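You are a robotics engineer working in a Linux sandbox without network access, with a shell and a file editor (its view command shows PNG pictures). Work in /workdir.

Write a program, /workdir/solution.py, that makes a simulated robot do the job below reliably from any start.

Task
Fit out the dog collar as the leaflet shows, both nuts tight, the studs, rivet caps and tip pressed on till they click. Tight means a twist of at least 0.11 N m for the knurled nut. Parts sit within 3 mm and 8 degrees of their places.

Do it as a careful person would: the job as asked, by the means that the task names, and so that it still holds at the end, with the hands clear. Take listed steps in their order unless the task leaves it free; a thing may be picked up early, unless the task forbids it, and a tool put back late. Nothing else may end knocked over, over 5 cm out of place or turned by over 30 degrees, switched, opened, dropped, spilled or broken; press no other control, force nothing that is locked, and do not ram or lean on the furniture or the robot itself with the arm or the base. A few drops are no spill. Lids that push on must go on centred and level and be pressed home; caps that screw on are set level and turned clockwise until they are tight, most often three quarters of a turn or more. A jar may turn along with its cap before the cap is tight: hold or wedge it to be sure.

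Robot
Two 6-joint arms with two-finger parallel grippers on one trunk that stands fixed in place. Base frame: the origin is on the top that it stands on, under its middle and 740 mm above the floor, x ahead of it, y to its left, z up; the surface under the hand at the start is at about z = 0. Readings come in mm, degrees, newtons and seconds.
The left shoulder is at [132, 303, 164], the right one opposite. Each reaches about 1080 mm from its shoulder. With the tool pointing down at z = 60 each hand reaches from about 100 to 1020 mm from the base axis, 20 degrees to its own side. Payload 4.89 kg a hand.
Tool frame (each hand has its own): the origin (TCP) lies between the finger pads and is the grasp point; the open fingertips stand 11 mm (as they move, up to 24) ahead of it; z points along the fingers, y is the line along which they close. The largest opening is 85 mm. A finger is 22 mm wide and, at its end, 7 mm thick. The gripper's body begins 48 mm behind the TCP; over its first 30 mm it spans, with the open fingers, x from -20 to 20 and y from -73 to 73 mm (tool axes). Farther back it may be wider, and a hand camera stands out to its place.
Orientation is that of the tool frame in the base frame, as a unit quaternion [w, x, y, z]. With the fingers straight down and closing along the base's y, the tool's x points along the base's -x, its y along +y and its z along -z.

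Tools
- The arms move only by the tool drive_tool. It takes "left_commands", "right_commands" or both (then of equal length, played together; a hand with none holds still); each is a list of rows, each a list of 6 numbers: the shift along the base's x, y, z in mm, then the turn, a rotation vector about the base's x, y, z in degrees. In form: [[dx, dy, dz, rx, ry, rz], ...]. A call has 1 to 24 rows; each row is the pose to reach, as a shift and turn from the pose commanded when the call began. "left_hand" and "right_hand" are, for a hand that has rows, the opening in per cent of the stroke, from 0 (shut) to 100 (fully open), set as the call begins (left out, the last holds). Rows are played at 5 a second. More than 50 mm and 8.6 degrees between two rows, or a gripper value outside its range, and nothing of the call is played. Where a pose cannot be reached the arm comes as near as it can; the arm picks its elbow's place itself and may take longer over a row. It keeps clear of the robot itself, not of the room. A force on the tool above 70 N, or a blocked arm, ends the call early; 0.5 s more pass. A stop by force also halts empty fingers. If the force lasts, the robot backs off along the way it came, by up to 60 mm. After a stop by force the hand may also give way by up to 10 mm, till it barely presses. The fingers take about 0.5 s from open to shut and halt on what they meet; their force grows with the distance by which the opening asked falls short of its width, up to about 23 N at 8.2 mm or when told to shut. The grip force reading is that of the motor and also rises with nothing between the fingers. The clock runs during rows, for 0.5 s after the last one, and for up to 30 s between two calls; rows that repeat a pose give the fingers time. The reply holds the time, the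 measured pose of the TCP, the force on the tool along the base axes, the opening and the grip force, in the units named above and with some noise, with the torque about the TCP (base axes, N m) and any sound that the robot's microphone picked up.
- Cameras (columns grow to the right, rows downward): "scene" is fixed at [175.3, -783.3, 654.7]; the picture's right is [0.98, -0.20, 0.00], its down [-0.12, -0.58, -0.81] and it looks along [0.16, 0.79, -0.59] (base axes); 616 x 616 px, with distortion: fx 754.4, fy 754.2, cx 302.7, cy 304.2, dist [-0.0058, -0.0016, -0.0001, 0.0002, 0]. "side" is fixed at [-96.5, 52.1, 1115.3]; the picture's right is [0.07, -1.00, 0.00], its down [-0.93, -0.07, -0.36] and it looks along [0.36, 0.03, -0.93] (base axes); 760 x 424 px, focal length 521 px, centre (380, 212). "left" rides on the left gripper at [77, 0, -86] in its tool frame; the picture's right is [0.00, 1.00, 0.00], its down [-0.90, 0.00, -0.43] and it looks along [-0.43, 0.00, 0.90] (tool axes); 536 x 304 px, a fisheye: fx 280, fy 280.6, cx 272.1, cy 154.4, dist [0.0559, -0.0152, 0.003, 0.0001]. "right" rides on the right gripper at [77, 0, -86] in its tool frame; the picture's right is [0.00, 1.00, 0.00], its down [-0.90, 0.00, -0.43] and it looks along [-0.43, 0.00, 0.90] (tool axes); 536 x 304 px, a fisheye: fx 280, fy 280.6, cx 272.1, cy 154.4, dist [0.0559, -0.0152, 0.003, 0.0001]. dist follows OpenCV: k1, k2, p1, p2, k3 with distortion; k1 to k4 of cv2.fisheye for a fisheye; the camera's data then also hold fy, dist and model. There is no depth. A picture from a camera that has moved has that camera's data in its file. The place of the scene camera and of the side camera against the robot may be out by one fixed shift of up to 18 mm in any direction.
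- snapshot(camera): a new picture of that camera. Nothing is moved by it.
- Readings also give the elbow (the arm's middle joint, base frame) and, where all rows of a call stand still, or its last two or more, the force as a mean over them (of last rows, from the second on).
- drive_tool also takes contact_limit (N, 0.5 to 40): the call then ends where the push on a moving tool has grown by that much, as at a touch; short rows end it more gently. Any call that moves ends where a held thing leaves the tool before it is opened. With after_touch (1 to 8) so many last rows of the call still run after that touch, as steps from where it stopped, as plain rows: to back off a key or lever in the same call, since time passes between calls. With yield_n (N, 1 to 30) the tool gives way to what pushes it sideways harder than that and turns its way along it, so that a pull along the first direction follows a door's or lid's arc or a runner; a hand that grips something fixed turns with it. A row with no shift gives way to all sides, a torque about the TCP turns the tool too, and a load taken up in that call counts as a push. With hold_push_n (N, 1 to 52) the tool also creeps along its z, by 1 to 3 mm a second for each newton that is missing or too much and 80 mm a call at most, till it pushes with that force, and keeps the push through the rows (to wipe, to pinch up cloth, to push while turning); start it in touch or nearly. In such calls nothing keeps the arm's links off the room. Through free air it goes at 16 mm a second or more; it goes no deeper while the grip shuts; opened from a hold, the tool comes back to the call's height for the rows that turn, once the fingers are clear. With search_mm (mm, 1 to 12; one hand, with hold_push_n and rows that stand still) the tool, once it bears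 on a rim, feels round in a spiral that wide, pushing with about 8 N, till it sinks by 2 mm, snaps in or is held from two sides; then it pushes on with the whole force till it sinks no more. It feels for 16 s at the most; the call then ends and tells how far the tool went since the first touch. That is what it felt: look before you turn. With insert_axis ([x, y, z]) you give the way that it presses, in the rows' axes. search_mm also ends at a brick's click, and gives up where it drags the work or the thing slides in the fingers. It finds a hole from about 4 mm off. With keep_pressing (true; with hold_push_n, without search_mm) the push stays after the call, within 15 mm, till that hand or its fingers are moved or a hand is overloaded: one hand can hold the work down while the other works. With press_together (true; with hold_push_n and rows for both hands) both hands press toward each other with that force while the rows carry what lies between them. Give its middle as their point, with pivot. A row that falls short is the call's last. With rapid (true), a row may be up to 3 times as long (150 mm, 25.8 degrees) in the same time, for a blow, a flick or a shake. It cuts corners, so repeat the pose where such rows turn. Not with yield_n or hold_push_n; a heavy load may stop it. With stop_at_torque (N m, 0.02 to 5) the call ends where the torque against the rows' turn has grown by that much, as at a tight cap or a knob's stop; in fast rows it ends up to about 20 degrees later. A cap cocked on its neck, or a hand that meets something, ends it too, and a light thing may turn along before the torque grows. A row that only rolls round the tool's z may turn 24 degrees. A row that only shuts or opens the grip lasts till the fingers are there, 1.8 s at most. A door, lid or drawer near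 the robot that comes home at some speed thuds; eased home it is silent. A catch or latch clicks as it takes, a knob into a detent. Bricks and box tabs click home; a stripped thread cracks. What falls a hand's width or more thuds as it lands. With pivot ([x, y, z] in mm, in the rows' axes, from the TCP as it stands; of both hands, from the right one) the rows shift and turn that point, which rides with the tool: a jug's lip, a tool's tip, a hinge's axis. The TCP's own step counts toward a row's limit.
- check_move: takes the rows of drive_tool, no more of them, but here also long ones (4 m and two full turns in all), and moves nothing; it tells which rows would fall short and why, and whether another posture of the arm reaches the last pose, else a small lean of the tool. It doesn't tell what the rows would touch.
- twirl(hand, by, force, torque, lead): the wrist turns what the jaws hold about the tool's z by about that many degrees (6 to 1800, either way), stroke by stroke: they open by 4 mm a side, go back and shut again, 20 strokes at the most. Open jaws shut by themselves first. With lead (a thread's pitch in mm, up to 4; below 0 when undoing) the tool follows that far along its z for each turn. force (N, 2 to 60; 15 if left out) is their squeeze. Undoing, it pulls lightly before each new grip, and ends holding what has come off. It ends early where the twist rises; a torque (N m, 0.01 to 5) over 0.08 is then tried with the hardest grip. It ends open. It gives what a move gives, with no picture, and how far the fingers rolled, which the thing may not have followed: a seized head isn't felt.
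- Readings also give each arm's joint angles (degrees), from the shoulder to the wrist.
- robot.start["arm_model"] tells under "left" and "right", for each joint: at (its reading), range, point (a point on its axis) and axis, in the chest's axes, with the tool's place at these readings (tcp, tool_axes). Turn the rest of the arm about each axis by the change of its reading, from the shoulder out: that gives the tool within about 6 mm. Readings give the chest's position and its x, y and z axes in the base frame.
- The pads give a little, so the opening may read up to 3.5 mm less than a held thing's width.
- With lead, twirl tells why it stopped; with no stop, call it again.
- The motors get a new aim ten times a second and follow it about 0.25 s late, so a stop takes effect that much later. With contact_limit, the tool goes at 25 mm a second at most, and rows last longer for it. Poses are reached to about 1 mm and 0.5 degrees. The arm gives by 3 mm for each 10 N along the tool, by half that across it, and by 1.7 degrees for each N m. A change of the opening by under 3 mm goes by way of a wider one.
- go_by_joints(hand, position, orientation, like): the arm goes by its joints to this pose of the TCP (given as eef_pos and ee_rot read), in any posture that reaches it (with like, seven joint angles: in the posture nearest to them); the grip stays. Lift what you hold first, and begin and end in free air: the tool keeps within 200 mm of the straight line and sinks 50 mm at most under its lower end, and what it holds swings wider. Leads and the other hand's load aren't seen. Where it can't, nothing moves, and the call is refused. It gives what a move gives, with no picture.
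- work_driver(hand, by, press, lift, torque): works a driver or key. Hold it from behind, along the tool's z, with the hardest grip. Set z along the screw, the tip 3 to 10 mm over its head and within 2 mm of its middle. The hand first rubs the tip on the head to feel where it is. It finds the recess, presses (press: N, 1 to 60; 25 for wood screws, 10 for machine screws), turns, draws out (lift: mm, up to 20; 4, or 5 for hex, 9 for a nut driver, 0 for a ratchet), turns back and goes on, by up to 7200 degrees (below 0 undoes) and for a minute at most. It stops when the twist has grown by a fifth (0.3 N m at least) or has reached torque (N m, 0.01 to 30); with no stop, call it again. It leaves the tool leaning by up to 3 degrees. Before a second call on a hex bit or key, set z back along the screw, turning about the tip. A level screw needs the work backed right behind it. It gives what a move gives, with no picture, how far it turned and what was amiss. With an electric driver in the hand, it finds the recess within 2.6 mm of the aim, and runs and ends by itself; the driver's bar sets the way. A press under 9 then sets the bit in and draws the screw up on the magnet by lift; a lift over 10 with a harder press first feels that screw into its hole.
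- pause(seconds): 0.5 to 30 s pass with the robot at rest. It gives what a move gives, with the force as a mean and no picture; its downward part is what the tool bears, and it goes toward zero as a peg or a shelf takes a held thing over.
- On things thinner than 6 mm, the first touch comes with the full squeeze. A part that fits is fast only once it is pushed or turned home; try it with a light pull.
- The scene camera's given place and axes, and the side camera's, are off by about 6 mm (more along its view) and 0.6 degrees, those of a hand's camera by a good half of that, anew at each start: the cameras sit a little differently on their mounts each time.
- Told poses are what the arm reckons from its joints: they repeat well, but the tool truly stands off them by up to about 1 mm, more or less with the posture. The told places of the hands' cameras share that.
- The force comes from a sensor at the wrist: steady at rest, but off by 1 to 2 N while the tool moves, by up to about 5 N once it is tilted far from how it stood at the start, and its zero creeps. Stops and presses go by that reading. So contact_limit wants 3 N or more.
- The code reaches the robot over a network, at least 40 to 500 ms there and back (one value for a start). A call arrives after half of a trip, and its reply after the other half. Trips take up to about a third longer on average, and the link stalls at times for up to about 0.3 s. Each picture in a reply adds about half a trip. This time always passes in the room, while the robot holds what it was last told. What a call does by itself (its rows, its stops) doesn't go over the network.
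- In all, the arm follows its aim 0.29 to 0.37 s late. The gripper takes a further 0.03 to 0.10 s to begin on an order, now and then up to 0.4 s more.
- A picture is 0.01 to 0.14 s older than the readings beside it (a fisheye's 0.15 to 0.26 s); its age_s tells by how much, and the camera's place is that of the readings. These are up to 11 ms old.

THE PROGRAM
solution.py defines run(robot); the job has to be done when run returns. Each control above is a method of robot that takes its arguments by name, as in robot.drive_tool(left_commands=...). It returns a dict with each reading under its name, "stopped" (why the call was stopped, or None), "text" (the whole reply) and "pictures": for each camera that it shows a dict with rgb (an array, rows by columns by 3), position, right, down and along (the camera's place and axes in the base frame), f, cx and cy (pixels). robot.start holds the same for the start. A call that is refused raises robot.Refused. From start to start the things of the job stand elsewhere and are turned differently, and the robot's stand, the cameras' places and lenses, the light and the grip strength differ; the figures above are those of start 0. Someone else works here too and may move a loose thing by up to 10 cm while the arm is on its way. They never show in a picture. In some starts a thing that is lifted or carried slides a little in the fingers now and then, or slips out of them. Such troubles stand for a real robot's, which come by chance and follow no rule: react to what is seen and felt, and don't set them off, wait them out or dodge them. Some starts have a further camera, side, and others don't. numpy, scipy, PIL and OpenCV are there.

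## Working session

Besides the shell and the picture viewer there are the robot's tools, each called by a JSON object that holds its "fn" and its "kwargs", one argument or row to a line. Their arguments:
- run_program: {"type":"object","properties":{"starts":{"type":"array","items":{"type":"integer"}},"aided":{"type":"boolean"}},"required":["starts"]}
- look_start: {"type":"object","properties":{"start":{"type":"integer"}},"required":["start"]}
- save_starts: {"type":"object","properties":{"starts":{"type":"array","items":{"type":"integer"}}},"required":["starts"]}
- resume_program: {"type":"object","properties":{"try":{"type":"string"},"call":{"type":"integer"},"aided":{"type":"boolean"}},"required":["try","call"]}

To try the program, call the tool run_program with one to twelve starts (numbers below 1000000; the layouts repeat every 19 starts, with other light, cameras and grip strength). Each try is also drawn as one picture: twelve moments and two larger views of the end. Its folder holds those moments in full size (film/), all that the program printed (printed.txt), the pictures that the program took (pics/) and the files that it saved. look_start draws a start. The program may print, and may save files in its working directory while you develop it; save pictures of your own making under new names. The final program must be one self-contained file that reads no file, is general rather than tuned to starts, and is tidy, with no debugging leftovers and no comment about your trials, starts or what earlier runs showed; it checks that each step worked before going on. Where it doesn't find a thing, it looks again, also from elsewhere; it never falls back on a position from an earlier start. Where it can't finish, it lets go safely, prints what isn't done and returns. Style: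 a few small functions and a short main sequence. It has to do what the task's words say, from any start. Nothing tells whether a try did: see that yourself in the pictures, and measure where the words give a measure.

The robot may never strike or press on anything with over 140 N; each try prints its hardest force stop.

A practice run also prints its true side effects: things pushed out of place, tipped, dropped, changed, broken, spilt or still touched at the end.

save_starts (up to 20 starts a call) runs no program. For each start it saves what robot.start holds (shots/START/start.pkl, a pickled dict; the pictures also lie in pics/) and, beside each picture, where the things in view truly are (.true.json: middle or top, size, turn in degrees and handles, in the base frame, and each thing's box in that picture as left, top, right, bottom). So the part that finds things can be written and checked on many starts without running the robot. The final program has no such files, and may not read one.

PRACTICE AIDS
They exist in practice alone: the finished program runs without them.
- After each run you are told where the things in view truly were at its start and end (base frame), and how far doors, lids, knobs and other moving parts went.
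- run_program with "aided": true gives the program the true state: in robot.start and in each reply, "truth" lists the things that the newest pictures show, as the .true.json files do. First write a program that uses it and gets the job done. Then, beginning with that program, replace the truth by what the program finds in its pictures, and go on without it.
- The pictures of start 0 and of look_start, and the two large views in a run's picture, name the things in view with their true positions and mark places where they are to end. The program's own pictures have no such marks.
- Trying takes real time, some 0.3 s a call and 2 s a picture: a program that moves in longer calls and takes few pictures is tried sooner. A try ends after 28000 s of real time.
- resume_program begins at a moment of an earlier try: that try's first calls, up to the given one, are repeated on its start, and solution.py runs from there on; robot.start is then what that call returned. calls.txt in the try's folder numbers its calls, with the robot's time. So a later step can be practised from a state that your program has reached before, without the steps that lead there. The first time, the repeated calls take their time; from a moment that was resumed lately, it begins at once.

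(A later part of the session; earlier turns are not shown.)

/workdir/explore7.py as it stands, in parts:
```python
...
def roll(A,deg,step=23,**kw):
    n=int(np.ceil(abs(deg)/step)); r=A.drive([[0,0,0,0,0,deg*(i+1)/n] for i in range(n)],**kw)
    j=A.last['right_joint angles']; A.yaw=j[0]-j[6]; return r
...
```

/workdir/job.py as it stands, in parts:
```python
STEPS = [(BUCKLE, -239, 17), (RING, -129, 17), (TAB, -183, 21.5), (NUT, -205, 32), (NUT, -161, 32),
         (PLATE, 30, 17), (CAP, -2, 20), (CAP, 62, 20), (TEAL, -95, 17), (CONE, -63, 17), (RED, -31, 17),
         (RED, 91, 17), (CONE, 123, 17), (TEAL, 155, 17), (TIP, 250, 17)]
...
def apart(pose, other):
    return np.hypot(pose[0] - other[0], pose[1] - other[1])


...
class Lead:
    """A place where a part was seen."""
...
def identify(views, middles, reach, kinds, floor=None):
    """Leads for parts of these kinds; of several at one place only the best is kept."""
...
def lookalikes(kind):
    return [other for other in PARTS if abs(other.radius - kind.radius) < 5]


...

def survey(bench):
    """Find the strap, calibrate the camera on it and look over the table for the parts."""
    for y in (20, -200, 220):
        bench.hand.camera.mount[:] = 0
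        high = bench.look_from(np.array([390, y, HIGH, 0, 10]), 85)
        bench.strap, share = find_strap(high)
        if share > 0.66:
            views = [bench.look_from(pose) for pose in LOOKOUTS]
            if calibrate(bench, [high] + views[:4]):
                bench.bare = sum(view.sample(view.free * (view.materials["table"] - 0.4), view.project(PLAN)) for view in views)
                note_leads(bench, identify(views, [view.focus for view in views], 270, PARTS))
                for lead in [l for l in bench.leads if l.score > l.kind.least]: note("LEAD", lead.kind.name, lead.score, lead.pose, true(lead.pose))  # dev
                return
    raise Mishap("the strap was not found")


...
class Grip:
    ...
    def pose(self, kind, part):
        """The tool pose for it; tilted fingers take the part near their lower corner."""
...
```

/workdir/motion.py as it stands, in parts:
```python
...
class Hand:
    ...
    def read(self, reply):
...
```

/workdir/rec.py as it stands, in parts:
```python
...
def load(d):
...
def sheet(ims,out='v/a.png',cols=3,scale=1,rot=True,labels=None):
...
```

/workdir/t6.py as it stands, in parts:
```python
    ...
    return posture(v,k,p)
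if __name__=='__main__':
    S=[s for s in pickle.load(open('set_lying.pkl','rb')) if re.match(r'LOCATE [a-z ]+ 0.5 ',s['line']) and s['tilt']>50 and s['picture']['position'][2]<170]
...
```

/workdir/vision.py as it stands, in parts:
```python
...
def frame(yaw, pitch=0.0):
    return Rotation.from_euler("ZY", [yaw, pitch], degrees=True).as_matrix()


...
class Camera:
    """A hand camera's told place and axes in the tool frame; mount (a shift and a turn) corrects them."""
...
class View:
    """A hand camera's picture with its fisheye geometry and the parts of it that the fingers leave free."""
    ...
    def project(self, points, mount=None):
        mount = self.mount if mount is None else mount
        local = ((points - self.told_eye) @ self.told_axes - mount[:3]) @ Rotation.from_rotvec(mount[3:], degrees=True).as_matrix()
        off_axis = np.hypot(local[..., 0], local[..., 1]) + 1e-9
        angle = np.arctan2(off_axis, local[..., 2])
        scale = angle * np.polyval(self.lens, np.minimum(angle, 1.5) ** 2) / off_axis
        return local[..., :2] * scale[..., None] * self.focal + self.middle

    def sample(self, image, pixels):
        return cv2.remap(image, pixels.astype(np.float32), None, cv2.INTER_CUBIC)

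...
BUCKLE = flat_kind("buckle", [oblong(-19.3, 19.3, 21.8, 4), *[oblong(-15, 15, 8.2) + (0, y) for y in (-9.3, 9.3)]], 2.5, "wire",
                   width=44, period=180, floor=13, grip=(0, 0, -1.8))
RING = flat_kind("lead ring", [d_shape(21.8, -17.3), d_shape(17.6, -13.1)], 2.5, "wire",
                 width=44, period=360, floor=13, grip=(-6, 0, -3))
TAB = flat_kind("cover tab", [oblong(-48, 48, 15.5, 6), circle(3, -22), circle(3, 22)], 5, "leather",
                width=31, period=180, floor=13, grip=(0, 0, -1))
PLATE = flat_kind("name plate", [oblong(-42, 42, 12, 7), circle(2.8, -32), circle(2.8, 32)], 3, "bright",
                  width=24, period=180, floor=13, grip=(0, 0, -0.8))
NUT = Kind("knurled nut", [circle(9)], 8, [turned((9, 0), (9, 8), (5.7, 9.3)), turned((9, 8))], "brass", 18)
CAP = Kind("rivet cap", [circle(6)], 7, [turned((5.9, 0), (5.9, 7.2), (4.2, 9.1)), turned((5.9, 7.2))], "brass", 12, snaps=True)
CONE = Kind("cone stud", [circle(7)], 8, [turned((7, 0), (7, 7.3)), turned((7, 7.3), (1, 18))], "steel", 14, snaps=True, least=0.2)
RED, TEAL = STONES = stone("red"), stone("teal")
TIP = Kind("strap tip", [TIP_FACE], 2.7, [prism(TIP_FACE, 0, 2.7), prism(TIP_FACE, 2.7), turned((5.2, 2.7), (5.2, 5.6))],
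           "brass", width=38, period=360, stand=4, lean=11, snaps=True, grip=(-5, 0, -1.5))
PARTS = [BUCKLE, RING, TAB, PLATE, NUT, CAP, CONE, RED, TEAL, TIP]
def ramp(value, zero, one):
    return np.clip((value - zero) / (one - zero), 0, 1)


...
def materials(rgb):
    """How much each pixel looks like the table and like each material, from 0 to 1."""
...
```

```bash
cd /workdir && show(){ n=$(grep -n -F "$2" runs/024_start$1/log.txt | head -1 | cut -d: -f1); sed -n $((n-$3)),$((n+$4))p runs/024_start$1/log.txt | cut -c1-190; echo; }; show 165 "the knurled nut is out of reach [352.9" 8 8; show 164 "no knurled nut is there [491.0" 6 6;  show 164 "no strap tip is there [177.87" 8 3; show 169 "no strap tip is there [291.78" 8 3; show 164 "no cover tab is there [252.37" 6 3
```

```text
  #226 421.4 1 r [295.2, 254.9, 58.0] -116 F [0.3, -0.1, 0.1] Mz 0.01 w 26.8 0.0 
  #227 422.9 3 r [295.2, 254.9, 67.9] -116 F [0.3, -0.1, -0.2] Mz -0.01 w 26.8 0.0 
  #228 424.5 3 r [295.2, 255.1, 108.1] -116 F [0.2, 0.3, -0.2] Mz -0.02 w 26.8 0.0 
  #229 picture 44
STRAP 0.73 [-0.24, 0.22, 0.29, -0.08, -0.0]
SEATED knurled nut True 0.68 [-1.16, -2.17, 0.08] [295.67, 255.43, 27.49, -90.09, 0.0] TRUE knurled nut [295.0, 255.0, 37.0] yaw -122.0 tilt 0 [32.0, 42.0]
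===== knurled nut -161
  #230 426.0 1 r [295.1, 255.1, 107.8] -116 F [0.5, -0.1, -0.1] Mz -0.01 w 26.8 0.1 
PICK FAILED the knurled nut is out of reach [352.9, 83.71, 0.0, 0.0, 0.0]
  #316 451.5 20 r [390.5, 329.9, 249.6] -1 F [-0.2, 0.0, 0.1] Mz 0.01 w 84.8 0.1 
  #317 picture 45
AGAIN ['0.72 [352.  84.   0.]']
  #318 454.6 1 r [390.3, 330.0, 249.8] 0 F [0.3, 0.3, 0.5] Mz 0.01 w 26.8 0.0 
PLAN [352.41, 84.13, 26.12, 0.0, 0.0] w18 a0 t0 cost 0.0
  #320 458.7 15 r [352.4, 84.0, 120.9] 0 F [0.0, 0.5, -0.1] Mz 0.01 w 26.8 0.1 
  #321 picture 46
LOCATE knurled nut 0.81 [353.2, 83.86, 0.0, 0.0, 0.0] TRUE knurled nut [353.0, 84.0, 5.0] yaw 143.0 tilt 0 [0.0, 11.0]

LOCATE knurled nut 0.81 [492.15, 181.07, 0.0, 0.0, 0.0] TRUE knurled nut [492.0, 181.0, 5.0] yaw 79.0 tilt 0 [0.0, 11.0]
PLAN [492.15, 181.07, 26.12, 0.0, 0.0] w18 a0 t0 cost 0.0
  #288 526.6 2 r [492.6, 181.6, 120.5] 0 F [0.3, -0.3, -0.3] Mz 0.0 w 26.9 0.0 stops so far: 1, the hardest at 70 N
  #289 530.3 15 r [492.1, 181.1, 54.1] 0 F [0.0, 0.0, -0.3] Mz 0.0 w 26.9 0.0 stops so far: 1, the hardest at 70 N
  #290 picture 70
LOCATE knurled nut 0.08 [502.37, 180.81, 0.0, 0.0, 0.0] TRUE none
PICK FAILED no knurled nut is there [491.0, 180.66, 0.0, 0.0, 0.0]
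  #291 532.2 1 r [492.2, 181.2, 54.1] 0 F [-0.1, 0.0, -0.6] Mz -0.01 w 26.9 0.0 stops so far: 1, the hardest at 70 N
PLAN [251.22, 295.15, 26.12, 0.0, 0.0] w18 a0 t0 cost 0.0
  #293 535.0 10 r [251.2, 295.4, 120.9] 0 F [0.2, -0.4, -0.9] Mz 0.02 w 26.9 0.0 stops so far: 1, the hardest at 70 N
  #294 picture 71
LOCATE knurled nut 0.86 [250.5, 295.76, 0.0, 0.0, 0.0] TRUE knurled nut [251.0, 296.0, 5.0] yaw 92.0 tilt 0 [0.0, 11.0]
PLAN [250.5, 295.76, 26.12, 0.0, 0.0] w18 a0 t0 cost 0.0

  #1055 picture 250
STRAP 0.71 [-0.89, 0.1, 0.06, 0.19, -0.01]
SEATED teal stud True 0.8 [-0.08, 0.67, -0.19] [394.36, -154.77, 17.07, -89.87, 0.0] TRUE stone stud [394.0, -155.0, 24.0] yaw 116.0 tilt 0 [17.0, 30.0]
===== strap tip 250
  #1056 1609.3 1 r [394.6, -154.7, 93.3] 90 F [0.0, -0.3, -0.8] Mz 0.01 w 47.6 0.1 stops so far: 1, the hardest at 70 N
PLAN [178.72, -73.44, 25.76, 10.13, -11.0] w38 a0 t0 cost 0.2
  #1058 1613.0 15 r [160.4, -77.1, 119.4] 10 F [0.5, -0.4, -0.6] Mz 0.03 w 47.6 0.1 stops so far: 1, the hardest at 70 N
  #1059 picture 251
PICK FAILED no strap tip is there [177.87, -73.59, 4.0, 190.13, 11.0]
  #1060 1616.5 11 r [319.9, -110.0, 250.5] 5 F [0.6, -1.4, -1.1] Mz -0.17 w 85.0 0.1 stops so far: 1, the hardest at 70 N
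  #1061 picture 252
AGAIN ['0.86 [135. -65.   4.]', '0.25 [137. -65.   9.]', '0.25 [141. -66.  17.]']

  #1083 picture 247
STRAP 0.71 [-0.28, -0.51, 0.47, 0.06, 0.02]
SEATED teal stud True 0.85 [-0.06, -0.03, -0.06] [394.43, -204.87, 17.41, -89.91, 0.0] TRUE stone stud [395.0, -206.0, 24.0] yaw -176.0 tilt 0 [17.0, 30.0]
===== strap tip 250
  #1084 1810.7 1 r [394.7, -204.9, 92.9] 89 F [0.8, 0.3, -0.7] Mz 0.01 w 46.9 0.2 
PLAN [290.93, -84.99, 25.76, -11.44, 11.0] w38 a0 t0 cost 0.23
  #1086 1815.2 18 r [308.8, -88.5, 118.9] -12 F [0.4, 0.4, 0.7] Mz 0.04 w 46.9 0.1 
  #1087 picture 248
PICK FAILED no strap tip is there [291.78, -85.16, 4.0, 348.56, 11.0]
  #1088 1817.6 5 r [389.9, -150.3, 249.9] 0 F [0.2, 0.3, -0.3] Mz 0.0 w 85.1 0.1 
  #1089 picture 249
AGAIN ['0.40 [336. -32.   4.]']

LOCATE cover tab 0.36 [242.58, 40.72, 13.0, 86.2, 0.0] TRUE none
PLAN [242.58, 40.72, 35.4, 86.2, 0.0] w31 a0 t0 cost 1.72
  #205 385.1 23 r [242.7, 41.2, 130.3] 86 F [0.4, 0.0, -0.5] Mz 0.03 w 39.9 0.0 stops so far: 1, the hardest at 70 N
  #206 388.8 15 r [243.0, 40.8, 63.8] 86 F [0.4, 0.0, 0.0] Mz 0.0 w 39.9 0.1 stops so far: 1, the hardest at 70 N
  #207 picture 53
LOCATE cover tab 0.32 [243.1, 34.82, 13.0, 86.44, 0.0] TRUE none
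PICK FAILED no cover tab is there [252.37, 59.95, 13.0, 112.21, 0.0]
  #208 393.2 16 r [320.5, 100.3, 250.3] 8 F [0.8, -1.2, -0.9] Mz -0.18 w 85.0 0.2 stops so far: 1, the hardest at 70 N
  #209 picture 54
AGAIN ['0.58 [244.  -4.  13.]', '0.48 [241.  -8.   0.]', '0.38 [242.  -6.   5.]']
```

```bash
cd /workdir && n=$(grep -n "passed its limit" runs/024_start167/log.txt | head -1 | cut -d: -f1); sed -n "$((n+3)),\$p" runs/024_start167/log.txt | grep -E "=====|PLAN|DROPPED|GAVE UP|MISHAP|PICK FAILED|DRAGGED|SEATED|out of reach" | cut -c1-220 | head -50; grep -c "out of reach, approached" runs/02[0-4]_*/log.txt | grep -v ":0"
```

```text
PLAN [299.82, -355.2, 26.19, 45.0, 0.0] w14.6 a4 t0 cost 4.6
PLAN [300.18, -355.35, 26.19, 45.0, 0.0] w14.6 a4 t0 cost 4.6
SEATED teal stud True 0.64 [-0.09, 0.68, -0.16] [394.93, -55.34, 17.39, -89.79, 0.0] TRUE stone stud [395.0, -56.0, 24.0] yaw -162.0 tilt 0 [17.0, 30.0]
===== cone stud -63
PLAN [156.88, -45.1, 26.19, 0.0, 0.0] w14 a0 t0 cost 0.0
PLAN [156.42, -45.05, 26.19, 0.0, 0.0] w14 a0 t0 cost 0.0
MISHAP slipped on purpose
DROPPED cone stud [335.3, -70.0, 78.1] [348.0, -38.0, 9.0] tilt 0 uv [-112.0, -47.0]
===== cone stud -63
PLAN [244.7, -225.56, 26.19, 75.0, 0.0] w14 a0 t0 cost 0.0
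PLAN [244.61, -225.62, 26.19, 75.0, 0.0] w14 a0 t0 cost 0.0
SEATED cone stud True 0.7 [-0.02, -0.67, -0.03] [394.91, -86.4, 17.28, -89.92, 0.0] TRUE cone stud [395.0, -88.0, 26.0] yaw 17.0 tilt 0 [17.0, 35.0]
===== red stud -31
PLAN [225.09, -272.02, 27.11, 0.0, 15.0] w14.6 a0 t15 cost 15.0
PLAN [224.22, -273.02, 27.11, 0.0, 15.0] w14.6 a0 t15 cost 15.0
MISHAP slipped on purpose
DROPPED red stud [292.7, -236.6, 77.9] [304.0, -230.0, 7.0] tilt 97 uv [80.0, -91.0]
===== red stud -31
PLAN [183.57, -397.76, 27.02, 45.0, 35.0] w14.6 a0 t35 cost 35.6
PLAN [182.85, -397.42, 27.02, 45.0, 35.0] w14.6 a0 t35 cost 35.6
SEATED red stud True 0.86 [-0.14, -0.31, 0.05] [394.85, -118.39, 17.25, -90.0, 0.0] TRUE stone stud [395.0, -120.0, 24.0] yaw -50.0 tilt 0 [17.0, 30.0]
===== red stud 91
PLAN [306.86, -227.0, 26.19, 0.0, 0.0] w14.6 a0 t0 cost 0.0
PLAN [307.4, -229.79, 26.19, 0.0, 0.0] w14.6 a0 t0 cost 0.0
PLAN [307.08, -229.34, 26.19, 10.71, 0.0] w14.6 a0 t0 cost 0.21
PLAN [306.0, -266.0, 26.19, 0.0, 0.0] w14.6 a0 t0 cost 0.0
PLAN [306.0, -266.0, 26.19, 0.0, 0.0] w14.6 a0 t0 cost 0.0
PLAN [313.45, -266.3, 26.19, 0.0, 0.0] w14.6 a0 t0 cost 0.0
MISHAP slipped on purpose
DROPPED red stud [363.5, -250.9, 72.0] [363.0, -251.0, 19.0] tilt 0 uv [101.0, -32.0]
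===== red stud 91
PLAN [363.5, -249.71, 39.19, 75.0, 0.0] w14.6 a0 t0 cost 0.0
PLAN [363.58, -250.28, 39.19, 90.0, 0.0] w14.6 a0 t0 cost 150.3
SEATED red stud True 0.71 [0.08, 0.24, 0.03] [394.8, -240.07, 17.77, -89.98, 0.0] TRUE stone stud [395.0, -241.0, 24.0] yaw 14.0 tilt 0 [17.0, 30.0]
===== cone stud 123
PLAN [306.86, -227.0, 26.19, 0.0, 0.0] w14 a0 t0 cost 0.0
PICK FAILED no cone stud is there [306.86, -227.0, 0.0, 0.0, 0.0]
PLAN [492.37, -271.56, 26.19, 0.0, 0.0] w14 a0 t0 cost 0.0
PLAN [498.89, -264.22, 26.19, -45.0, 0.0] w14 a-7 t0 cost 31.5
PLAN [500.48, -263.99, 25.98, -45.0, 0.0] w22 a-7 t0 cost 56.5
PICK FAILED the cone stud was missed [492.37, -271.56, 0.0, 0.0, 0.0]
PLAN [591.25, -191.07, 26.19, 0.0, 0.0] w14 a0 t0 cost 0.0
PLAN [586.88, -195.44, 26.19, 45.0, 0.0] w14 a-7 t0 cost 33.5
PICK FAILED no cone stud is there [591.25, -191.07, 0.0, 0.0, 0.0]
PLAN [574.0, 156.83, 26.19, 0.0, 0.0] w14 a0 t0 cost 0.0
PLAN [570.24, 162.05, 26.19, -45.0, 0.0] w14 a-7 t0 cost 32.5
PICK FAILED no cone stud is there [574.0, 156.83, 0.0, 0.0, 0.0]
PLAN [278.49, 93.85, 26.19, 0.0, 0.0] w14 a0 t0 cost 0.0
PICK FAILED no cone stud is there [278.49, 93.85, 0.0, 0.0, 0.0]
PLAN [386.5, -446.49, 39.19, 0.0, 0.0] w14 a0 t0 cost 0.0
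runs/020_start104/log.txt:2
runs/020_start108/log.txt:2
runs/020_start114/log.txt:1
runs/020_start115/log.txt:9
runs/020_start117/log.txt:2
runs/020_start119/log.txt:2
runs/021_start104/log.txt:2
runs/021_start123/log.txt:7
runs/022_start132/log.txt:5
runs/022_start134/log.txt:3
runs/023_start135/log.txt:5
runs/023_start137/log.txt:7
runs/023_start143/log.txt:3
runs/023_start148/log.txt:6
runs/024_start163/log.txt:13
runs/024_start164/log.txt:8
runs/024_start165/log.txt:12
runs/024_start166/log.txt:20
runs/024_start167/log.txt:11
runs/024_start168/log.txt:10
runs/024_start169/log.txt:6
```

```bash
cd /workdir && cat rec.py | head -30; python3 - <<'E'
import pickle
f=open('/workdir/runs/024_start167/rec.pkl','rb'); n=0
while True:
    try: name,kw,r=pickle.load(f)
    except EOFError: break
    if 1147<=n<=1153: print(n,name,str(kw)[:300],'\n   ',[l for l in r['text'].split('\n') if 'reach' in l or 'row' in l or 'joint' in l and 'right' in l])
    n+=1
E
```

```text
import pickle,cv2,numpy as np,glob
def load(d):
    if '/' not in str(d): d=sorted(glob.glob(f'runs/*_start{d}'))[-1]
    out=[]; f=open(d+'/rec.pkl','rb')
    while True:
        try: n,kw,r=pickle.load(f)
        except (EOFError,pickle.UnpicklingError): break
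        for p in r['pictures'].values(): p['rgb']=cv2.imdecode(p['rgb'],1)
        out.append((n,kw,r))
    return out
def pics(d):
    return [dict(list(r['pictures'].values())[0],truth=r.get('truth'),call=i,side=kw['camera']) for i,(n,kw,r) in enumerate(load(d)) if n=='snapshot']
def sheet(ims,out='v/a.png',cols=3,scale=1,rot=True,labels=None):
    ims=[cv2.resize(np.ascontiguousarray(i[::-1,::-1] if rot else i),None,fx=scale,fy=scale,interpolation=cv2.INTER_CUBIC) for i in ims]
    h=max(i.shape[0] for i in ims); w=max(i.shape[1] for i in ims)
    W=np.zeros((h*((len(ims)+cols-1)//cols),w*cols,3),np.uint8)
    for k,i in enumerate(ims):
        if i.ndim==2: i=np.dstack([i]*3)
        cv2.putText(i,str(labels[k] if labels else k),(3,12),0,.45,(255,255,0)); W[k//cols*h:k//cols*h+i.shape[0],k%cols*w:k%cols*w+i.shape[1]]=i
    cv2.imwrite(out,W[...,::-1])
1147 check_move {'right_commands': [[0.3811, 0.4484, 0.0256, 0.0, 0.0, 0.0], [0.3811, 0.4484, -94.9744, 0.0, 0.0, 0.0], [0.3811, 0.4484, -79.9744, 0.0, 0.0, 0.0], [0.3811, 0.4484, -34.9744, 0.0, 0.0, 0.0], [0.3811, 0.4484, -34.9744, 0.0, 0.0, 0.0]]} 
    ['every row is in reach']
1148 drive_tool {'right_commands': [[0.3811, 0.4484, 0.0256, 0.0, 0.0, 0.0], [0.3811, 0.4484, 0.0256, 0.0, 0.0, 0.0]], 'right_hand': np.float64(27.764705882352942)} 
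    ['right_joint angles: [-18.4, -37.0, 0.0, 147.7, 109.9, 90.4, -93.7]', "right joints allow a turn about the tool's z of: [260.0, -80.0]"]
1149 drive_tool {'right_commands': [[-0.0031, 0.0116, -4.786, -0.2036, -0.9004, -0.0213], [-0.0061, 0.0233, -9.5721, -0.1729, -0.9085, -0.0425], [-0.0092, 0.0349, -14.3581, -0.1423, -0.9165, -0.0638], [-0.0123, 0.0465, -19.1441, -0.1117, -0.9246, -0.0851], [-0.0153, 0.0581, -23.9302, -0.0811, -0.9327, -0.1064], [-0 
    ['right_joint angles: [-18.6, -28.5, 0.0, 156.5, 128.1, 90.3, -93.3]', "right joints allow a turn about the tool's z of: [260.0, -80.0]"]
1150 snapshot {'camera': 'right'} 
    []
1151 drive_tool {'right_commands': [[-0.1278, 0.3158, -1.9872, 0.0, 0.0, 0.0], [-0.2555, 0.6317, -3.9744, 0.0, 0.0, 0.0], [-0.2555, 0.6317, -7.9744, 0.0, 0.0, 0.0], [-0.2555, 0.6317, -11.9744, 0.0, 0.0, 0.0], [-0.2555, 0.6317, -15.9744, 0.0, 0.0, 0.0], [-0.2555, 0.6317, -19.9744, 0.0, 0.0, 0.0], [-0.2555, 0.6317, - 
    ['right_joint angles: [-18.3, -23.7, 0.0, 158.8, 135.1, 90.3, -93.1]', "right hand out of reach, approached as far as the arm can: row 7 (row 7: the arm would meet the robot's body; short by 4.0 mm and 0.0 degrees)", "right joints allow a turn about the tool's z of: [260.0, -80.0]"]
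1152 drive_tool {'right_commands': [[0.0, 0.0, 2.0, 0.0, 0.0, 0.0], [0.0, 0.0, 2.0, 0.0, 0.0, 0.0]]} 
    ['right_joint angles: [-18.3, -24.2, 0.0, 158.5, 134.5, 90.3, -93.1]', "right joints allow a turn about the tool's z of: [260.0, -80.0]"]
1153 drive_tool {'right_commands': [[0.0, 0.0, 0.0, 0.0, 0.0, 0.0]], 'right_hand': 0.0} 
    ['right_joint angles: [-18.2, -24.4, 0.0, 158.4, 134.3, 90.3, -93.0]', "right joints allow a turn about the tool's z of: [260.0, -80.0]", 'stopped in row 1 (right hand): the force on the tool passed its limit at 70 N (the readings are from after the stop); the commanded pose is now the measured one']
```

```bash
cd /workdir && grep -h -B3 "out of reach, approached" runs/022_start13[24]/log.txt runs/021_start123/log.txt | cut -c1-250 | grep -v picture | head -60
```

```text
  #833 925.1 9 r [247.2, -1.4, 35.8] 100 F [-1.3, 0.7, 1.1] Mz 0.02 w 47.2 0.0 stopped in row 8 (right hand): the force on the tool changed by as much as was asked; the commanded pose now lies on the row's lin
  #834 926.3 2 r [248.8, 3.3, 64.8] 100 F [0.3, 0.4, 0.2] Mz 0.01 w 47.2 0.0 
PICK FAILED the fingers met something [248.81, -2.45, 4.0, 100.62, 11.0]
  #835 930.7 20 r [238.4, 368.2, 249.1] 8 F [-1.1, 0.1, -1.3] Mz 0.0 w 85.2 0.2 right hand out of reach, approached as far as the arm can: row 18 (row 18: joint 3 at its end (1 is at the shoulder); short by 41.
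AGAIN ['0.26 [267. 562.   4.]', '0.26 [192. 629.   4.]', '0.23 [250.  -6.   9.]', '0.23 [252.  -6.  17.]']
  #837 937.9 11 r [305.0, 398.9, 248.7] 0 F [0.0, 0.1, -0.4] Mz 0.0 w 85.2 0.0 right hand out of reach, approached as far as the arm can: row 8 (row 8: joint 3 at its end (1 is at the shoulder); short by 22.0 
--
  #1062 1321.8 15 r [389.8, -80.5, 250.4] 0 F [-0.3, -0.1, 0.0] Mz 0.01 w 85.2 0.0 
AGAIN ['0.26 [234.  -7.   9.]', '0.25 [236.  -9.  17.]', '0.20 [234. -14.   9.]', '0.19 [237. -22.  17.]']
  #1064 1329.9 18 r [239.5, 365.5, 249.6] 8 F [-1.5, 0.1, -1.4] Mz 0.02 w 85.2 0.0 right hand out of reach, approached as far as the arm can: row 15 (row 15: joint 3 at its end (1 is at the shoulder); short by 5.0
AGAIN ['0.28 [191. 628.   4.]', '0.26 [234.  -7.   9.]', '0.25 [236.  -9.  17.]', '0.20 [234. -14.   9.]']
  #1066 1334.7 18 r [246.8, 364.1, 249.1] 8 F [-1.8, 0.3, -1.5] Mz 0.03 w 85.2 0.0 right hand out of reach, approached as far as the arm can: row 1 (row 1: joint 3 at its end (1 is at the shoulder); short by 8.0 m
AGAIN ['0.27 [191. 627.   4.]', '0.26 [234.  -7.   9.]', '0.25 [236.  -9.  17.]', '0.20 [234. -14.   9.]']
  #1068 1340.8 10 r [304.2, 397.7, 247.8] 0 F [-0.4, 0.1, -0.4] Mz 0.01 w 85.2 0.1 right hand out of reach, approached as far as the arm can: row 7 (row 7: joint 3 at its end (1 is at the shoulder); short by 22.0 
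--
PICK FAILED the strap tip is out of reach [388.56, 515.02, 4.0, 173.53, 11.0]
MISHAP no strap tip could be taken up
===== strap tip 250
  #469 836.1 14 r [249.9, 452.7, 148.4] 39 F [-0.3, 1.9, 0.3] Mz 0.0 w 85.1 0.1 right hand out of reach, approached as far as the arm can: row 4 (row 4: joint 3 at its end (1 is at the shoulder); short by 10.0 
--
  #507 964.8 9 r [320.1, 170.2, 249.9] 8 F [-0.3, 1.7, -0.3] Mz 0.18 w 85.1 0.0 
AGAIN ['0.21 [ 324. -199.   17.]', '0.20 [317. 512.   4.]', '0.19 [240. 509.   4.]', '0.19 [314. 569.   4.]']
  #509 971.3 8 r [283.4, 343.3, 249.2] 8 F [-0.3, 2.7, 0.5] Mz 0.26 w 85.1 0.0 right hand out of reach, approached as far as the arm can: row 6 (row 6: joint 3 at its end (1 is at the shoulder); short by 26.0 
AGAIN ['0.21 [ 324. -199.   17.]', '0.20 [317. 512.   4.]', '0.19 [240. 509.   4.]', '0.19 [314. 569.   4.]']
  #511 977.0 9 r [292.8, 351.7, 248.3] 6 F [-0.8, 1.1, 0.1] Mz 0.09 w 85.1 0.0 right hand out of reach, approached as far as the arm can: row 2 (row 2: joint 3 at its end (1 is at the shoulder); short by 15.0 
--
DROPPED [293.4, 286.6, 71.3, -55.44, 0.0] [([276.0, 285.0, 16.0], 0)]
===== buckle -239
  #45 103.4 12 r [332.2, 393.4, 239.8] -2 F [0.2, -0.4, -0.7] Mz 0.0 w 85.1 0.1 right hand out of reach, approached as far as the arm can: row 9 (row 9: joint 3 at its end (1 is at the shoulder); short by 12.0 
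--
  #181 343.4 10 r [389.4, 170.2, 249.4] 0 F [-0.4, -0.3, -0.2] Mz -0.01 w 85.1 0.1 
AGAIN ['0.21 [270. 209.   5.]', '0.21 [271. 208.  13.]', '0.17 [365. 568.   0.]']
  #183 347.3 11 r [334.3, 385.9, 249.2] 0 F [-0.5, -0.5, -0.3] Mz -0.01 w 85.1 0.0 right hand out of reach, approached as far as the arm can: row 8 (row 8: joint 3 at its end (1 is at the shoulder); short by 14.0 
AGAIN ['0.26 [292. 586.   0.]', '0.21 [270. 209.   5.]', '0.21 [430. 509.   0.]', '0.21 [271. 208.  13.]']
  #185 349.8 7 r [333.0, 383.6, 248.6] 0 F [0.0, -0.4, -1.0] Mz -0.02 w 85.1 0.1 right hand out of reach, approached as far as the arm can: row 1 (row 1: joint 3 at its end (1 is at the shoulder); short by 1.0 m
--
PICK FAILED no rivet cap is there [290.75, 585.13, 5.0, 0.0, 0.0]
MISHAP no rivet cap could be taken up
===== rivet cap 62
  #685 699.7 15 r [320.3, 461.7, 178.7] -38 F [-0.3, -0.7, -1.3] Mz -0.03 w 85.1 0.1 right hand out of reach, approached as far as the arm can: row 7 (row 7: joint 3 at its end (1 is at the shoulder); short by 16.0 
AGAIN ['0.28 [356. 568.   0.]', '0.17 [353. 564.  13.]', '0.17 [355. 566.   5.]']
  #687 703.2 8 r [320.2, 414.8, 215.0] -16 F [-0.3, -0.6, -1.0] Mz -0.04 w 85.1 0.0 right hand out of reach, approached as far as the arm can: row 4 (row 4: joint 3 at its end (1 is at the shoulder); short by 8.0 m
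--
PICK FAILED no rivet cap is there [289.69, 523.53, 0.0, 0.0, 0.0]
MISHAP no rivet cap could be taken up
===== rivet cap 62
  #1240 949.8 12 r [325.4, 465.3, 159.7] -52 F [-0.1, -0.5, -0.3] Mz -0.02 w 85.1 0.0 right hand out of reach, approached as far as the arm can: row 4 (row 4: joint 3 at its end (1 is at the shoulder); short by 9.0 m
AGAIN ['0.28 [355. 568.   0.]', '0.18 [352. 565.  13.]', '0.18 [355. 567.   5.]', '0.17 [355. 506.   0.]']
  #1242 954.2 10 r [321.2, 395.1, 224.6] -11 F [-0.8, -1.5, -1.5] Mz -0.12 w 85.1 0.0 right hand out of reach, approached as far as the arm can: row 7 (row 7: joint 3 at its end (1 is at the shoulder); short by 7.0 m
```

```bash
cd /workdir && for f in runs/02[0124]_*/log.txt; do grep -H -A1 "the part slipped out" $f | grep DROPPED | sed 's/runs\///; s/\/log.txt//' | cut -c1-170; done; ls -d runs/02[012]_* | wc -l
```

```text
36
```

```bash
cd /workdir && for f in runs/02[0124]_*/log.txt; do grep -H -A2 "MISHAP the part slipped out\|FAILED the part slipped" $f | grep -E "DROPPED|FAILED the part" | sed 's/runs\///; s/\/log.txt//' | cut -c1-170; done; grep -c "left the tool" runs/02[0124]_*/log.txt | grep -v ":0"
```

```text
020_start104:PICK FAILED the part slipped out of the fingers [505.33, -488.95, 5.0, 0.0, 0.0]
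020_start108:PICK FAILED the part slipped out of the fingers [504.57, -186.24, 13.0, 0.0, 0.0]
020_start108:PICK FAILED the part slipped out of the fingers [446.33, -433.91, 5.0, 0.0, 0.0]
020_start117-DROPPED [385.3, -105.2, 71.7, 89.59, 0.08] [([396.0, 144.0, 24.0], 0), ([396.0, 112.0, 26.0], 0), ([396.0, 80.0, 24.0], 0), ([395.0, -42.0, 24.0], 0), ([395.
021_start123-DROPPED [293.4, 286.6, 71.3, -55.44, 0.0] [([276.0, 285.0, 16.0], 0)]
021_start123-DROPPED [311.5, 214.7, 72.2, 62.52, -0.02] [([269.0, 209.0, 18.0], 0), ([395.0, 254.0, 33.0], 0)]
022_start126-DROPPED [291.6, -65.9, 72.1, 30.27, -0.14] [([395.0, 95.0, 24.0], 0), ([162.0, -198.0, 9.0], 0), ([279.0, -100.0, 7.0], 0), ([467.0, -264.0, 7.0], 0), ([395.
022_start131-DROPPED [331.6, -43.2, 71.9, 80.67, 0.1] [([481.0, 112.0, 7.0], 0), ([396.0, 13.0, 26.0], 0), ([322.0, -104.0, 7.0], 0), ([134.0, -57.0, 7.0], 0), ([221.0, -
022_start131-DROPPED [322.0, -172.1, 45.9, 0.34, -0.11] [([481.0, 112.0, 7.0], 0), ([395.0, 12.0, 26.0], 0), ([395.0, -142.0, 24.0], 0), ([395.0, -20.0, 24.0], 0), ([221.
022_start132-DROPPED [240.2, -6.4, 72.1, -60.34, -9.62] [([248.0, -1.0, 12.0], 19)]
022_start132:PICK FAILED the part slipped out of the fingers [251.5, -6.39, 17.0, 96.91, 11.0]
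022_start134-DROPPED [336.4, -224.3, 72.3, -62.01, 2.85] [([325.0, -204.0, 27.0], 13)]
024_start163-DROPPED name plate [395.1, -31.1, 52.6] [395.0, -30.0, 19.0] tilt 0 uv [29.0, 0.0]
024_start163-DROPPED red stud [335.0, -78.9, 71.7] [335.0, -55.0, 7.0] tilt 0 uv [54.0, -60.0]
024_start164-DROPPED knurled nut [394.5, 138.5, 71.4] [393.0, 123.0, 26.0] tilt 90 uv [-123.0, -2.0]
024_start164-DROPPED knurled nut [376.9, 212.1, 72.6] [395.0, 206.0, 41.0] tilt 4 uv [-206.0, -0.0]
024_start164:PICK FAILED the part slipped out of the fingers [162.0, -132.0, 4.0, -180.0, 11.0]
024_start166:PICK FAILED the part slipped out of the fingers [344.75, 92.16, 17.0, -90.01, 0.0]
024_start166-DROPPED teal stud [344.8, 94.2, 68.7] [335.0, 98.0, 19.0] tilt 0 uv [-98.0, -10.0]
024_start166-DROPPED red stud [345.2, -91.1, 63.0] [335.0, -85.0, 19.0] tilt 117 uv [85.0, -10.0]
024_start167-DROPPED knurled nut [342.7, -26.1, 45.4] [342.0, -29.0, 5.0] tilt 0 uv [-121.0, -53.0]
024_start167-DROPPED name plate [249.9, -166.0, 28.4] [249.0, -166.0, 2.0] tilt 0 uv [16.0, -146.0]
024_start168-DROPPED buckle [358.6, 263.3, 72.2] [318.0, 278.0, 3.0] tilt 0 uv [-327.0, -78.0]
024_start168-DROPPED red stud [381.0, -135.1, 71.7] [348.0, -149.0, 8.0] tilt 88 uv [100.0, -48.0]
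024_start169-DROPPED cover tab [358.7, 104.0, 72.5] [354.0, 111.0, 23.0] tilt 18 uv [-160.0, -40.0]
024_start169-DROPPED name plate [333.9, -62.6, 72.0] [299.0, -71.0, 6.0] tilt 22 uv [22.0, -95.0]
runs/020_start104/log.txt:1
runs/020_start108/log.txt:2
runs/020_start117/log.txt:1
runs/021_start123/log.txt:2
runs/022_start126/log.txt:1
runs/022_start131/log.txt:2
runs/022_start132/log.txt:2
runs/022_start134/log.txt:1
runs/024_start163/log.txt:2
runs/024_start164/log.txt:3
runs/024_start166/log.txt:3
runs/024_start167/log.txt:2
runs/024_start168/log.txt:2
runs/024_start169/log.txt:2
```

```bash
cd /workdir && cp job.py job_v4.py && cp vision.py vision_v4.py && cp motion.py motion_v4.py && cat vt.py | head -40; cat > mknov.py <<'E'
import pickle,glob,numpy as np,re
out=[]
for d in sorted(glob.glob('runs/02[234]_*')):
    f=open(d+'/rec.pkl','rb'); L=[]; start=None; n=0
    try:
        while True:
            name,kw,r=pickle.load(f)
            if start is None: start=r
            if name=='snapshot' and kw['camera']=='right': L.append((n,r))
            n+=1
    except (EOFError,pickle.UnpicklingError): pass
    log=open(d+'/log.txt').read()
    m=re.search(r'CALIB (\[.*?\]) \S+ (\[.*?\])',log)
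    if not m: continue
    ref=L[1:10]; P=lambda r:r['pictures']['right']; pairs=[]
    for n,r in L[13:]:
        for i,(_,q) in enumerate(ref):
            if np.linalg.norm(np.array(P(r)['position'])-P(q)['position'])<6 and np.dot(P(r)['along'],P(q)['along'])>0.999: pairs.append((n,i,P(r),r.get('truth')))
    print(d,len(pairs),max([np.linalg.norm(np.array(p[2]['position'])-P(ref[p[1]][1])['position']) for p in pairs] or [0]).__round__(1),max([np.degrees(np.arccos(min(1,np.dot(np.array(p[2]['along'])/np.linalg.norm(p[2]['along']),np.array(P(ref[p[1]][1])['along'])/np.linalg.norm(P(ref[p[1]][1])['along']))))) for p in pairs] or [0]).__round__(2))
    if pairs: out.append(dict(run=d,start=dict(pic={k:v for k,v in start['pictures']['right'].items() if k!='rgb'},pos=start['right_eef_pos'],rot=start['right_ee_rot']),strap=eval(m[1]),mount=eval(m[2]),ref=[(P(r),r.get('truth')) for _,r in ref],pairs=pairs[:60]))
pickle.dump(out,open('set_nov.pkl','wb'))
E
python3 mknov.py; ls -la set_nov.pkl
```

```text
from rec import *
import importlib,sys
from vision import *
def draw(view,solids,pose,scale=3,im=None,col=(0,255,255)):
    if im is None: im=cv2.resize(view.rgb,None,fx=scale,fy=scale,interpolation=cv2.INTER_CUBIC)
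    pts,_=outline(solids,(view.eye-pose[:3])@frame(*pose[3:5]))
    for p in view.project(place(pts,pose)):
        x,y=int(round((p[0]+.5)*scale-.5)),int(round((p[1]+.5)*scale-.5))
        if 0<=x<im.shape[1] and 0<=y<im.shape[0]: im[y:y+2,x:x+2]=col
    return im
def planview(view,pose,z,w,h,res,grid=5):
    u,v=np.meshgrid(np.arange(-w/2,w/2,res),np.arange(-h/2,h/2,res))
    im=view.sample(view.rgb,view.project(place(np.stack([u,-v,np.full_like(u,z)],-1),pose)))
    for k in np.arange(-200,200,grid):
        for l in np.arange(-200,200,grid):
            x,y=int(round((k+w/2)/res)),int(round((l+h/2)/res))
            if 0<=x<im.shape[1] and 0<=y<im.shape[0]: im[y:y+2,x:x+2]=(255,0,255) if k==0 or l==0 else (0,255,255)
    return im
runs/022_start120 0 0 0
runs/022_start121 0 0 0
runs/022_start126 5 1.2 0.32
runs/022_start128 2 0.8 0.29
runs/022_start129 9 1.9 0.55
runs/022_start130 0 0 0
runs/022_start131 1 1.2 0.43
runs/022_start132 10 1.5 0.65
runs/022_start133 2 0.5 0.29
runs/022_start134 10 2.3 0.55
runs/022_start142 9 1.2 0.28
runs/022_start161 1 1.2 0.27
runs/023_start135 0 0 0
runs/023_start137 1 0.4 0.24
runs/023_start143 0 0 0
runs/023_start148 1 1.2 0.15
runs/024_start163 51 2.4 1.1
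runs/024_start164 45 1.9 0.53
runs/024_start165 52 1.8 0.72
runs/024_start166 120 2.8 1.0
runs/024_start167 53 2.6 0.66
runs/024_start168 40 5.0 0.66
runs/024_start169 32 1.7 0.52
-rw-r--r-- 1 agent agent 117479542 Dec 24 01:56 set_nov.pkl
```

```bash
cd /workdir && cat > t_nov.py <<'E'
import pickle,sys
from vt import *
S=pickle.load(open('set_nov.pkl','rb'))
def camera(s):
    st=s['start']; ax=Rotation.from_quat(np.roll(st['rot'],-1)).as_matrix()
    c=Camera(st['pic'],np.array(st['pos']),ax); c.mount[:]=s['mount']; return c
def mk(p,c): return View(dict(p,rgb=cv2.imdecode(p['rgb'],1)),c,85)
def change(self,earlier):
    pixels=np.indices(self.free.shape[::-1]).T
    off=(pixels-self.middle)/self.focal
    angle=np.linalg.norm(off,axis=2,keepdims=True)
    points=self.eye+400*np.dstack([off*np.sinc(angle/np.pi),np.cos(angle)])@self.told_axes.T
    before=self.sample(earlier.rgb,pixels+earlier.project(points)-self.project(points))
    now,before=(np.log(cv2.GaussianBlur(np.float32(rgb),(0,0),1)+25) for rgb in (self.rgb,before))
    d=now-before; d-=np.median(d,(0,1))
    return np.linalg.norm(d-0.5*d.mean(2,keepdims=True),axis=2)
if __name__=='__main__':
    ims=[]
    for name,k in (('167',30),('168',20),('169',8),('134',3)):
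        s=[s for s in S if s['run'].endswith(name)][-1]; c=camera(s); n,i,p,t=s['pairs'][k]
        v,e=mk(p,c),mk(s['ref'][i][0],c); d=change(v,e)
        ims+=[e.rgb,v.rgb,np.uint8(np.clip(d*800,0,255))]; print(np.percentile(d,[50,90,95,99]))
    sheet(ims)
E
python3 t_nov.py
```

```text
[0.0086614  0.1971333  0.30274332 0.58511003]
[0.01678639 0.10720527 0.22446451 0.55581543]
[0.01238518 0.03836288 0.05729227 0.23219267]
[0.00856741 0.14835903 0.32581837 0.58774363]
```

View /workdir/v/a.png

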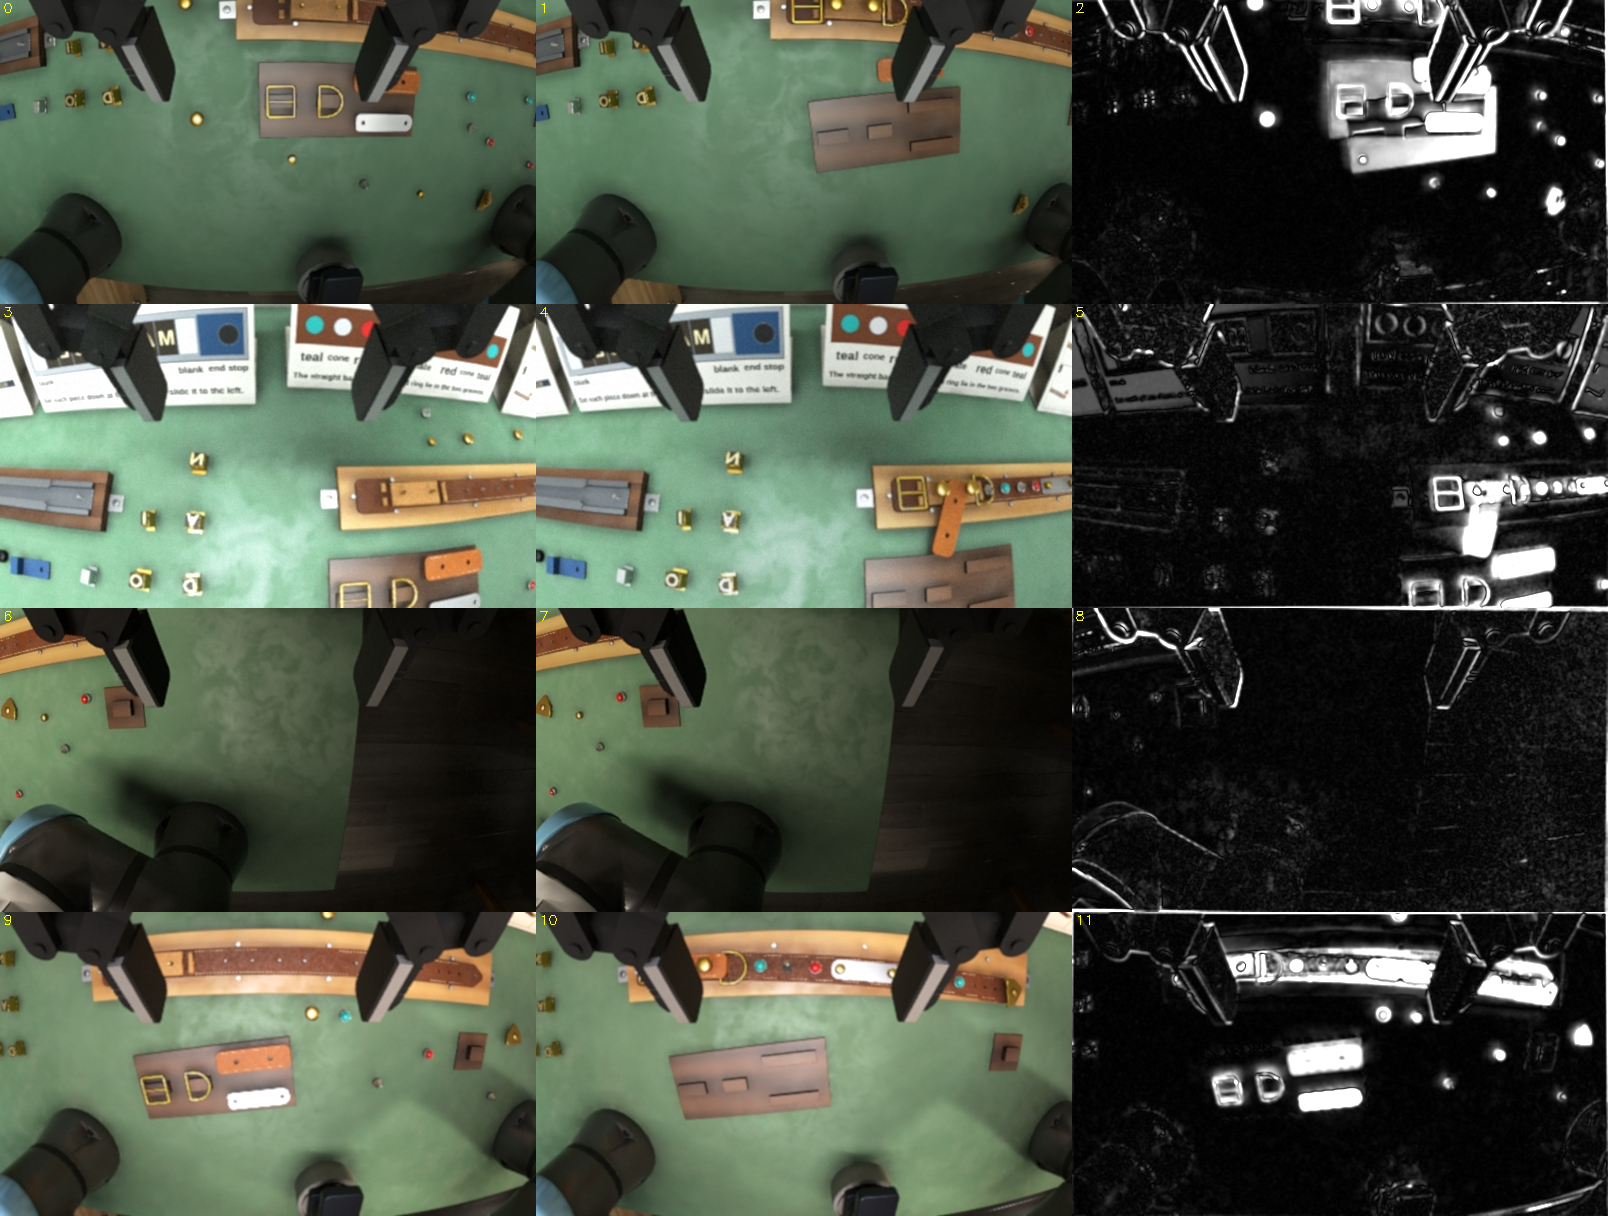

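```bash
cd /workdir && cat > t_nov2.py <<'E'
import sys
from t_nov import *
exec(open('motion.py').read()); exec(open('job.py').read().split('def survey')[0]); exec('def lookalikes(kind): return [o for o in PARTS if abs(o.radius-kind.radius)<5]')
import vision
variant=sys.argv[1]
def novel(v,e):
    d=change(v,e); ch=ramp(d,0.06,0.14).astype(np.float32)*cv2.erode(e.free,np.ones((9,9)))
    v.free&=cv2.dilate(np.uint8(cv2.erode(ch,np.ones((2,2)))>0.5),np.ones((25,25)))
    if 'm' in variant:
        for k in v.materials:
            if k!='table': v.materials[k]=v.materials[k]*ch
    if 't' in variant: v.materials['table']=np.maximum(v.materials['table'],1-ch)
NAME={'buckle':[BUCKLE],'lead ring':[RING],'cover tab':[TAB],'name plate':[PLATE],'knurled nut':[NUT],'rivet cap':[CAP],'cone stud':[CONE],'stone stud':[RED,TEAL],'strap tip':[TIP]}
res=[]; fal=[]; seen=set()
for s in S:
    if s['run'][-3:] in('165','166'): continue
    c=camera(s); strap=np.array(s['strap']); orig=[t for _,T in s['ref'] for t in T or []]
    for n,i,p,T in s['pairs']:
        T=[t for t in T or [] if t['name'] in NAME]
        def fitted(t):
            u,vv,_=(np.array(t['centre'])-strap[:3])@frame(strap[3])
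            return abs(vv)<3.5 and t['tilt']<5 and any(k in NAME[t['name']] and abs(u-su)<5 for k,su,_ in STEPS)
        moved=[t for t in T if not fitted(t) and not any(o['name']==t['name'] and apart(o['centre'],t['centre'])<4 for o in orig)]
        key=(s['run'],i,str([t['centre'][:2] for t in moved]))
        if key in seen: continue
        seen.add(key)
        v,e=mk(p,c),mk(s['ref'][i][0],c)
        vis=lambda t:v.sample(cv2.erode(v.free&e.free,np.ones((11,11))),v.project(np.array([[t['centre']]],float)))[0,0]>0 and apart(t['centre'],v.focus)<270
        moved=[t for t in moved if vis(t)]
        if not moved and len(seen)%4: continue
        if 'n' in variant: novel(v,e)
        leads=[]
        for floor in (0,5,13,21):
            for kinds in ([BUCKLE,RING,TIP],[TAB,PLATE],[NUT,CAP,CONE,RED,TEAL]):
                for l in identify([v],[v.focus],300,kinds,floor):
                    u,vv,_=(l.pose[:3]-strap[:3])@frame(strap[3]); jig=abs(u)<290 and abs(vv)<36
                    if (floor<12 if jig else floor>13 and abs(vv)>45): continue
                    if any(fitted(t) and apart(t['centre'],l.pose)<12 and (not NAME[t['name']][0].period or l.kind in NAME[t['name']]) for t in T): continue
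                    leads.append(l)
        for t in moved:
            ks=NAME[t['name']]+[CONE]*(t['name']=='stone stud' and t['tilt']>45)
            good=max([l.score for l in leads if l.kind in ks and apart(l.pose,t['centre'])<12],default=0)
            bad=max([l for l in leads if l.kind in NAME[t['name']] and not any(o['name']==t['name'] and apart(l.pose,o['centre'])<25 for o in T)],key=lambda l:l.score,default=Lead(0,None,np.zeros(3)))
            res.append((good,bad.score)); 
            if good<0.3 or good<bad.score: print(s['run'][-3:],n,i,t['name'],t['centre'],t['tilt'],'good %.2f bad %.2f'%(good,bad.score),bad.pose[:3].round())
        for k in PARTS:
            b=max([l for l in leads if l.kind is k and not any(k in NAME[o['name']] and apart(l.pose,o['centre'])<25 for o in T)],key=lambda l:l.score,default=None)
            fal.append((k.name,b.score if b else 0))
r=np.array(res); print(len(r),'good pct',np.percentile(r[:,0],[5,10,25,50]).round(2),'beaten',(r[:,0]<r[:,1]).sum())
for k in PARTS: print(k.name,np.percentile([b for n,b in fal if n==k.name],[50,90,100]).round(2),end='; ')
E
(time python3 t_nov2.py nmt > v/nmt.txt 2>&1) 2>&1 | grep real & python3 t_nov2.py x > v/x.txt 2>&1; wait; tail -2 v/x.txt; echo; cat v/nmt.txt
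```

```text
Still running in the background as job /tmp/bash_jobs.1000/03f7524858c4 (pid 8930).
```

```bash
cd /workdir && ps aux | grep t_nov | head; free -m; cat v/nmt.txt | head; cat v/x.txt | head
```

```text
agent     9198  0.0  0.0   4320  2676 ?        S    02:16   0:00 grep t_nov
               total        used        free      shared  buff/cache   available
Mem:            3984         861        3005          13         367        3123
Swap:              0           0           0
```

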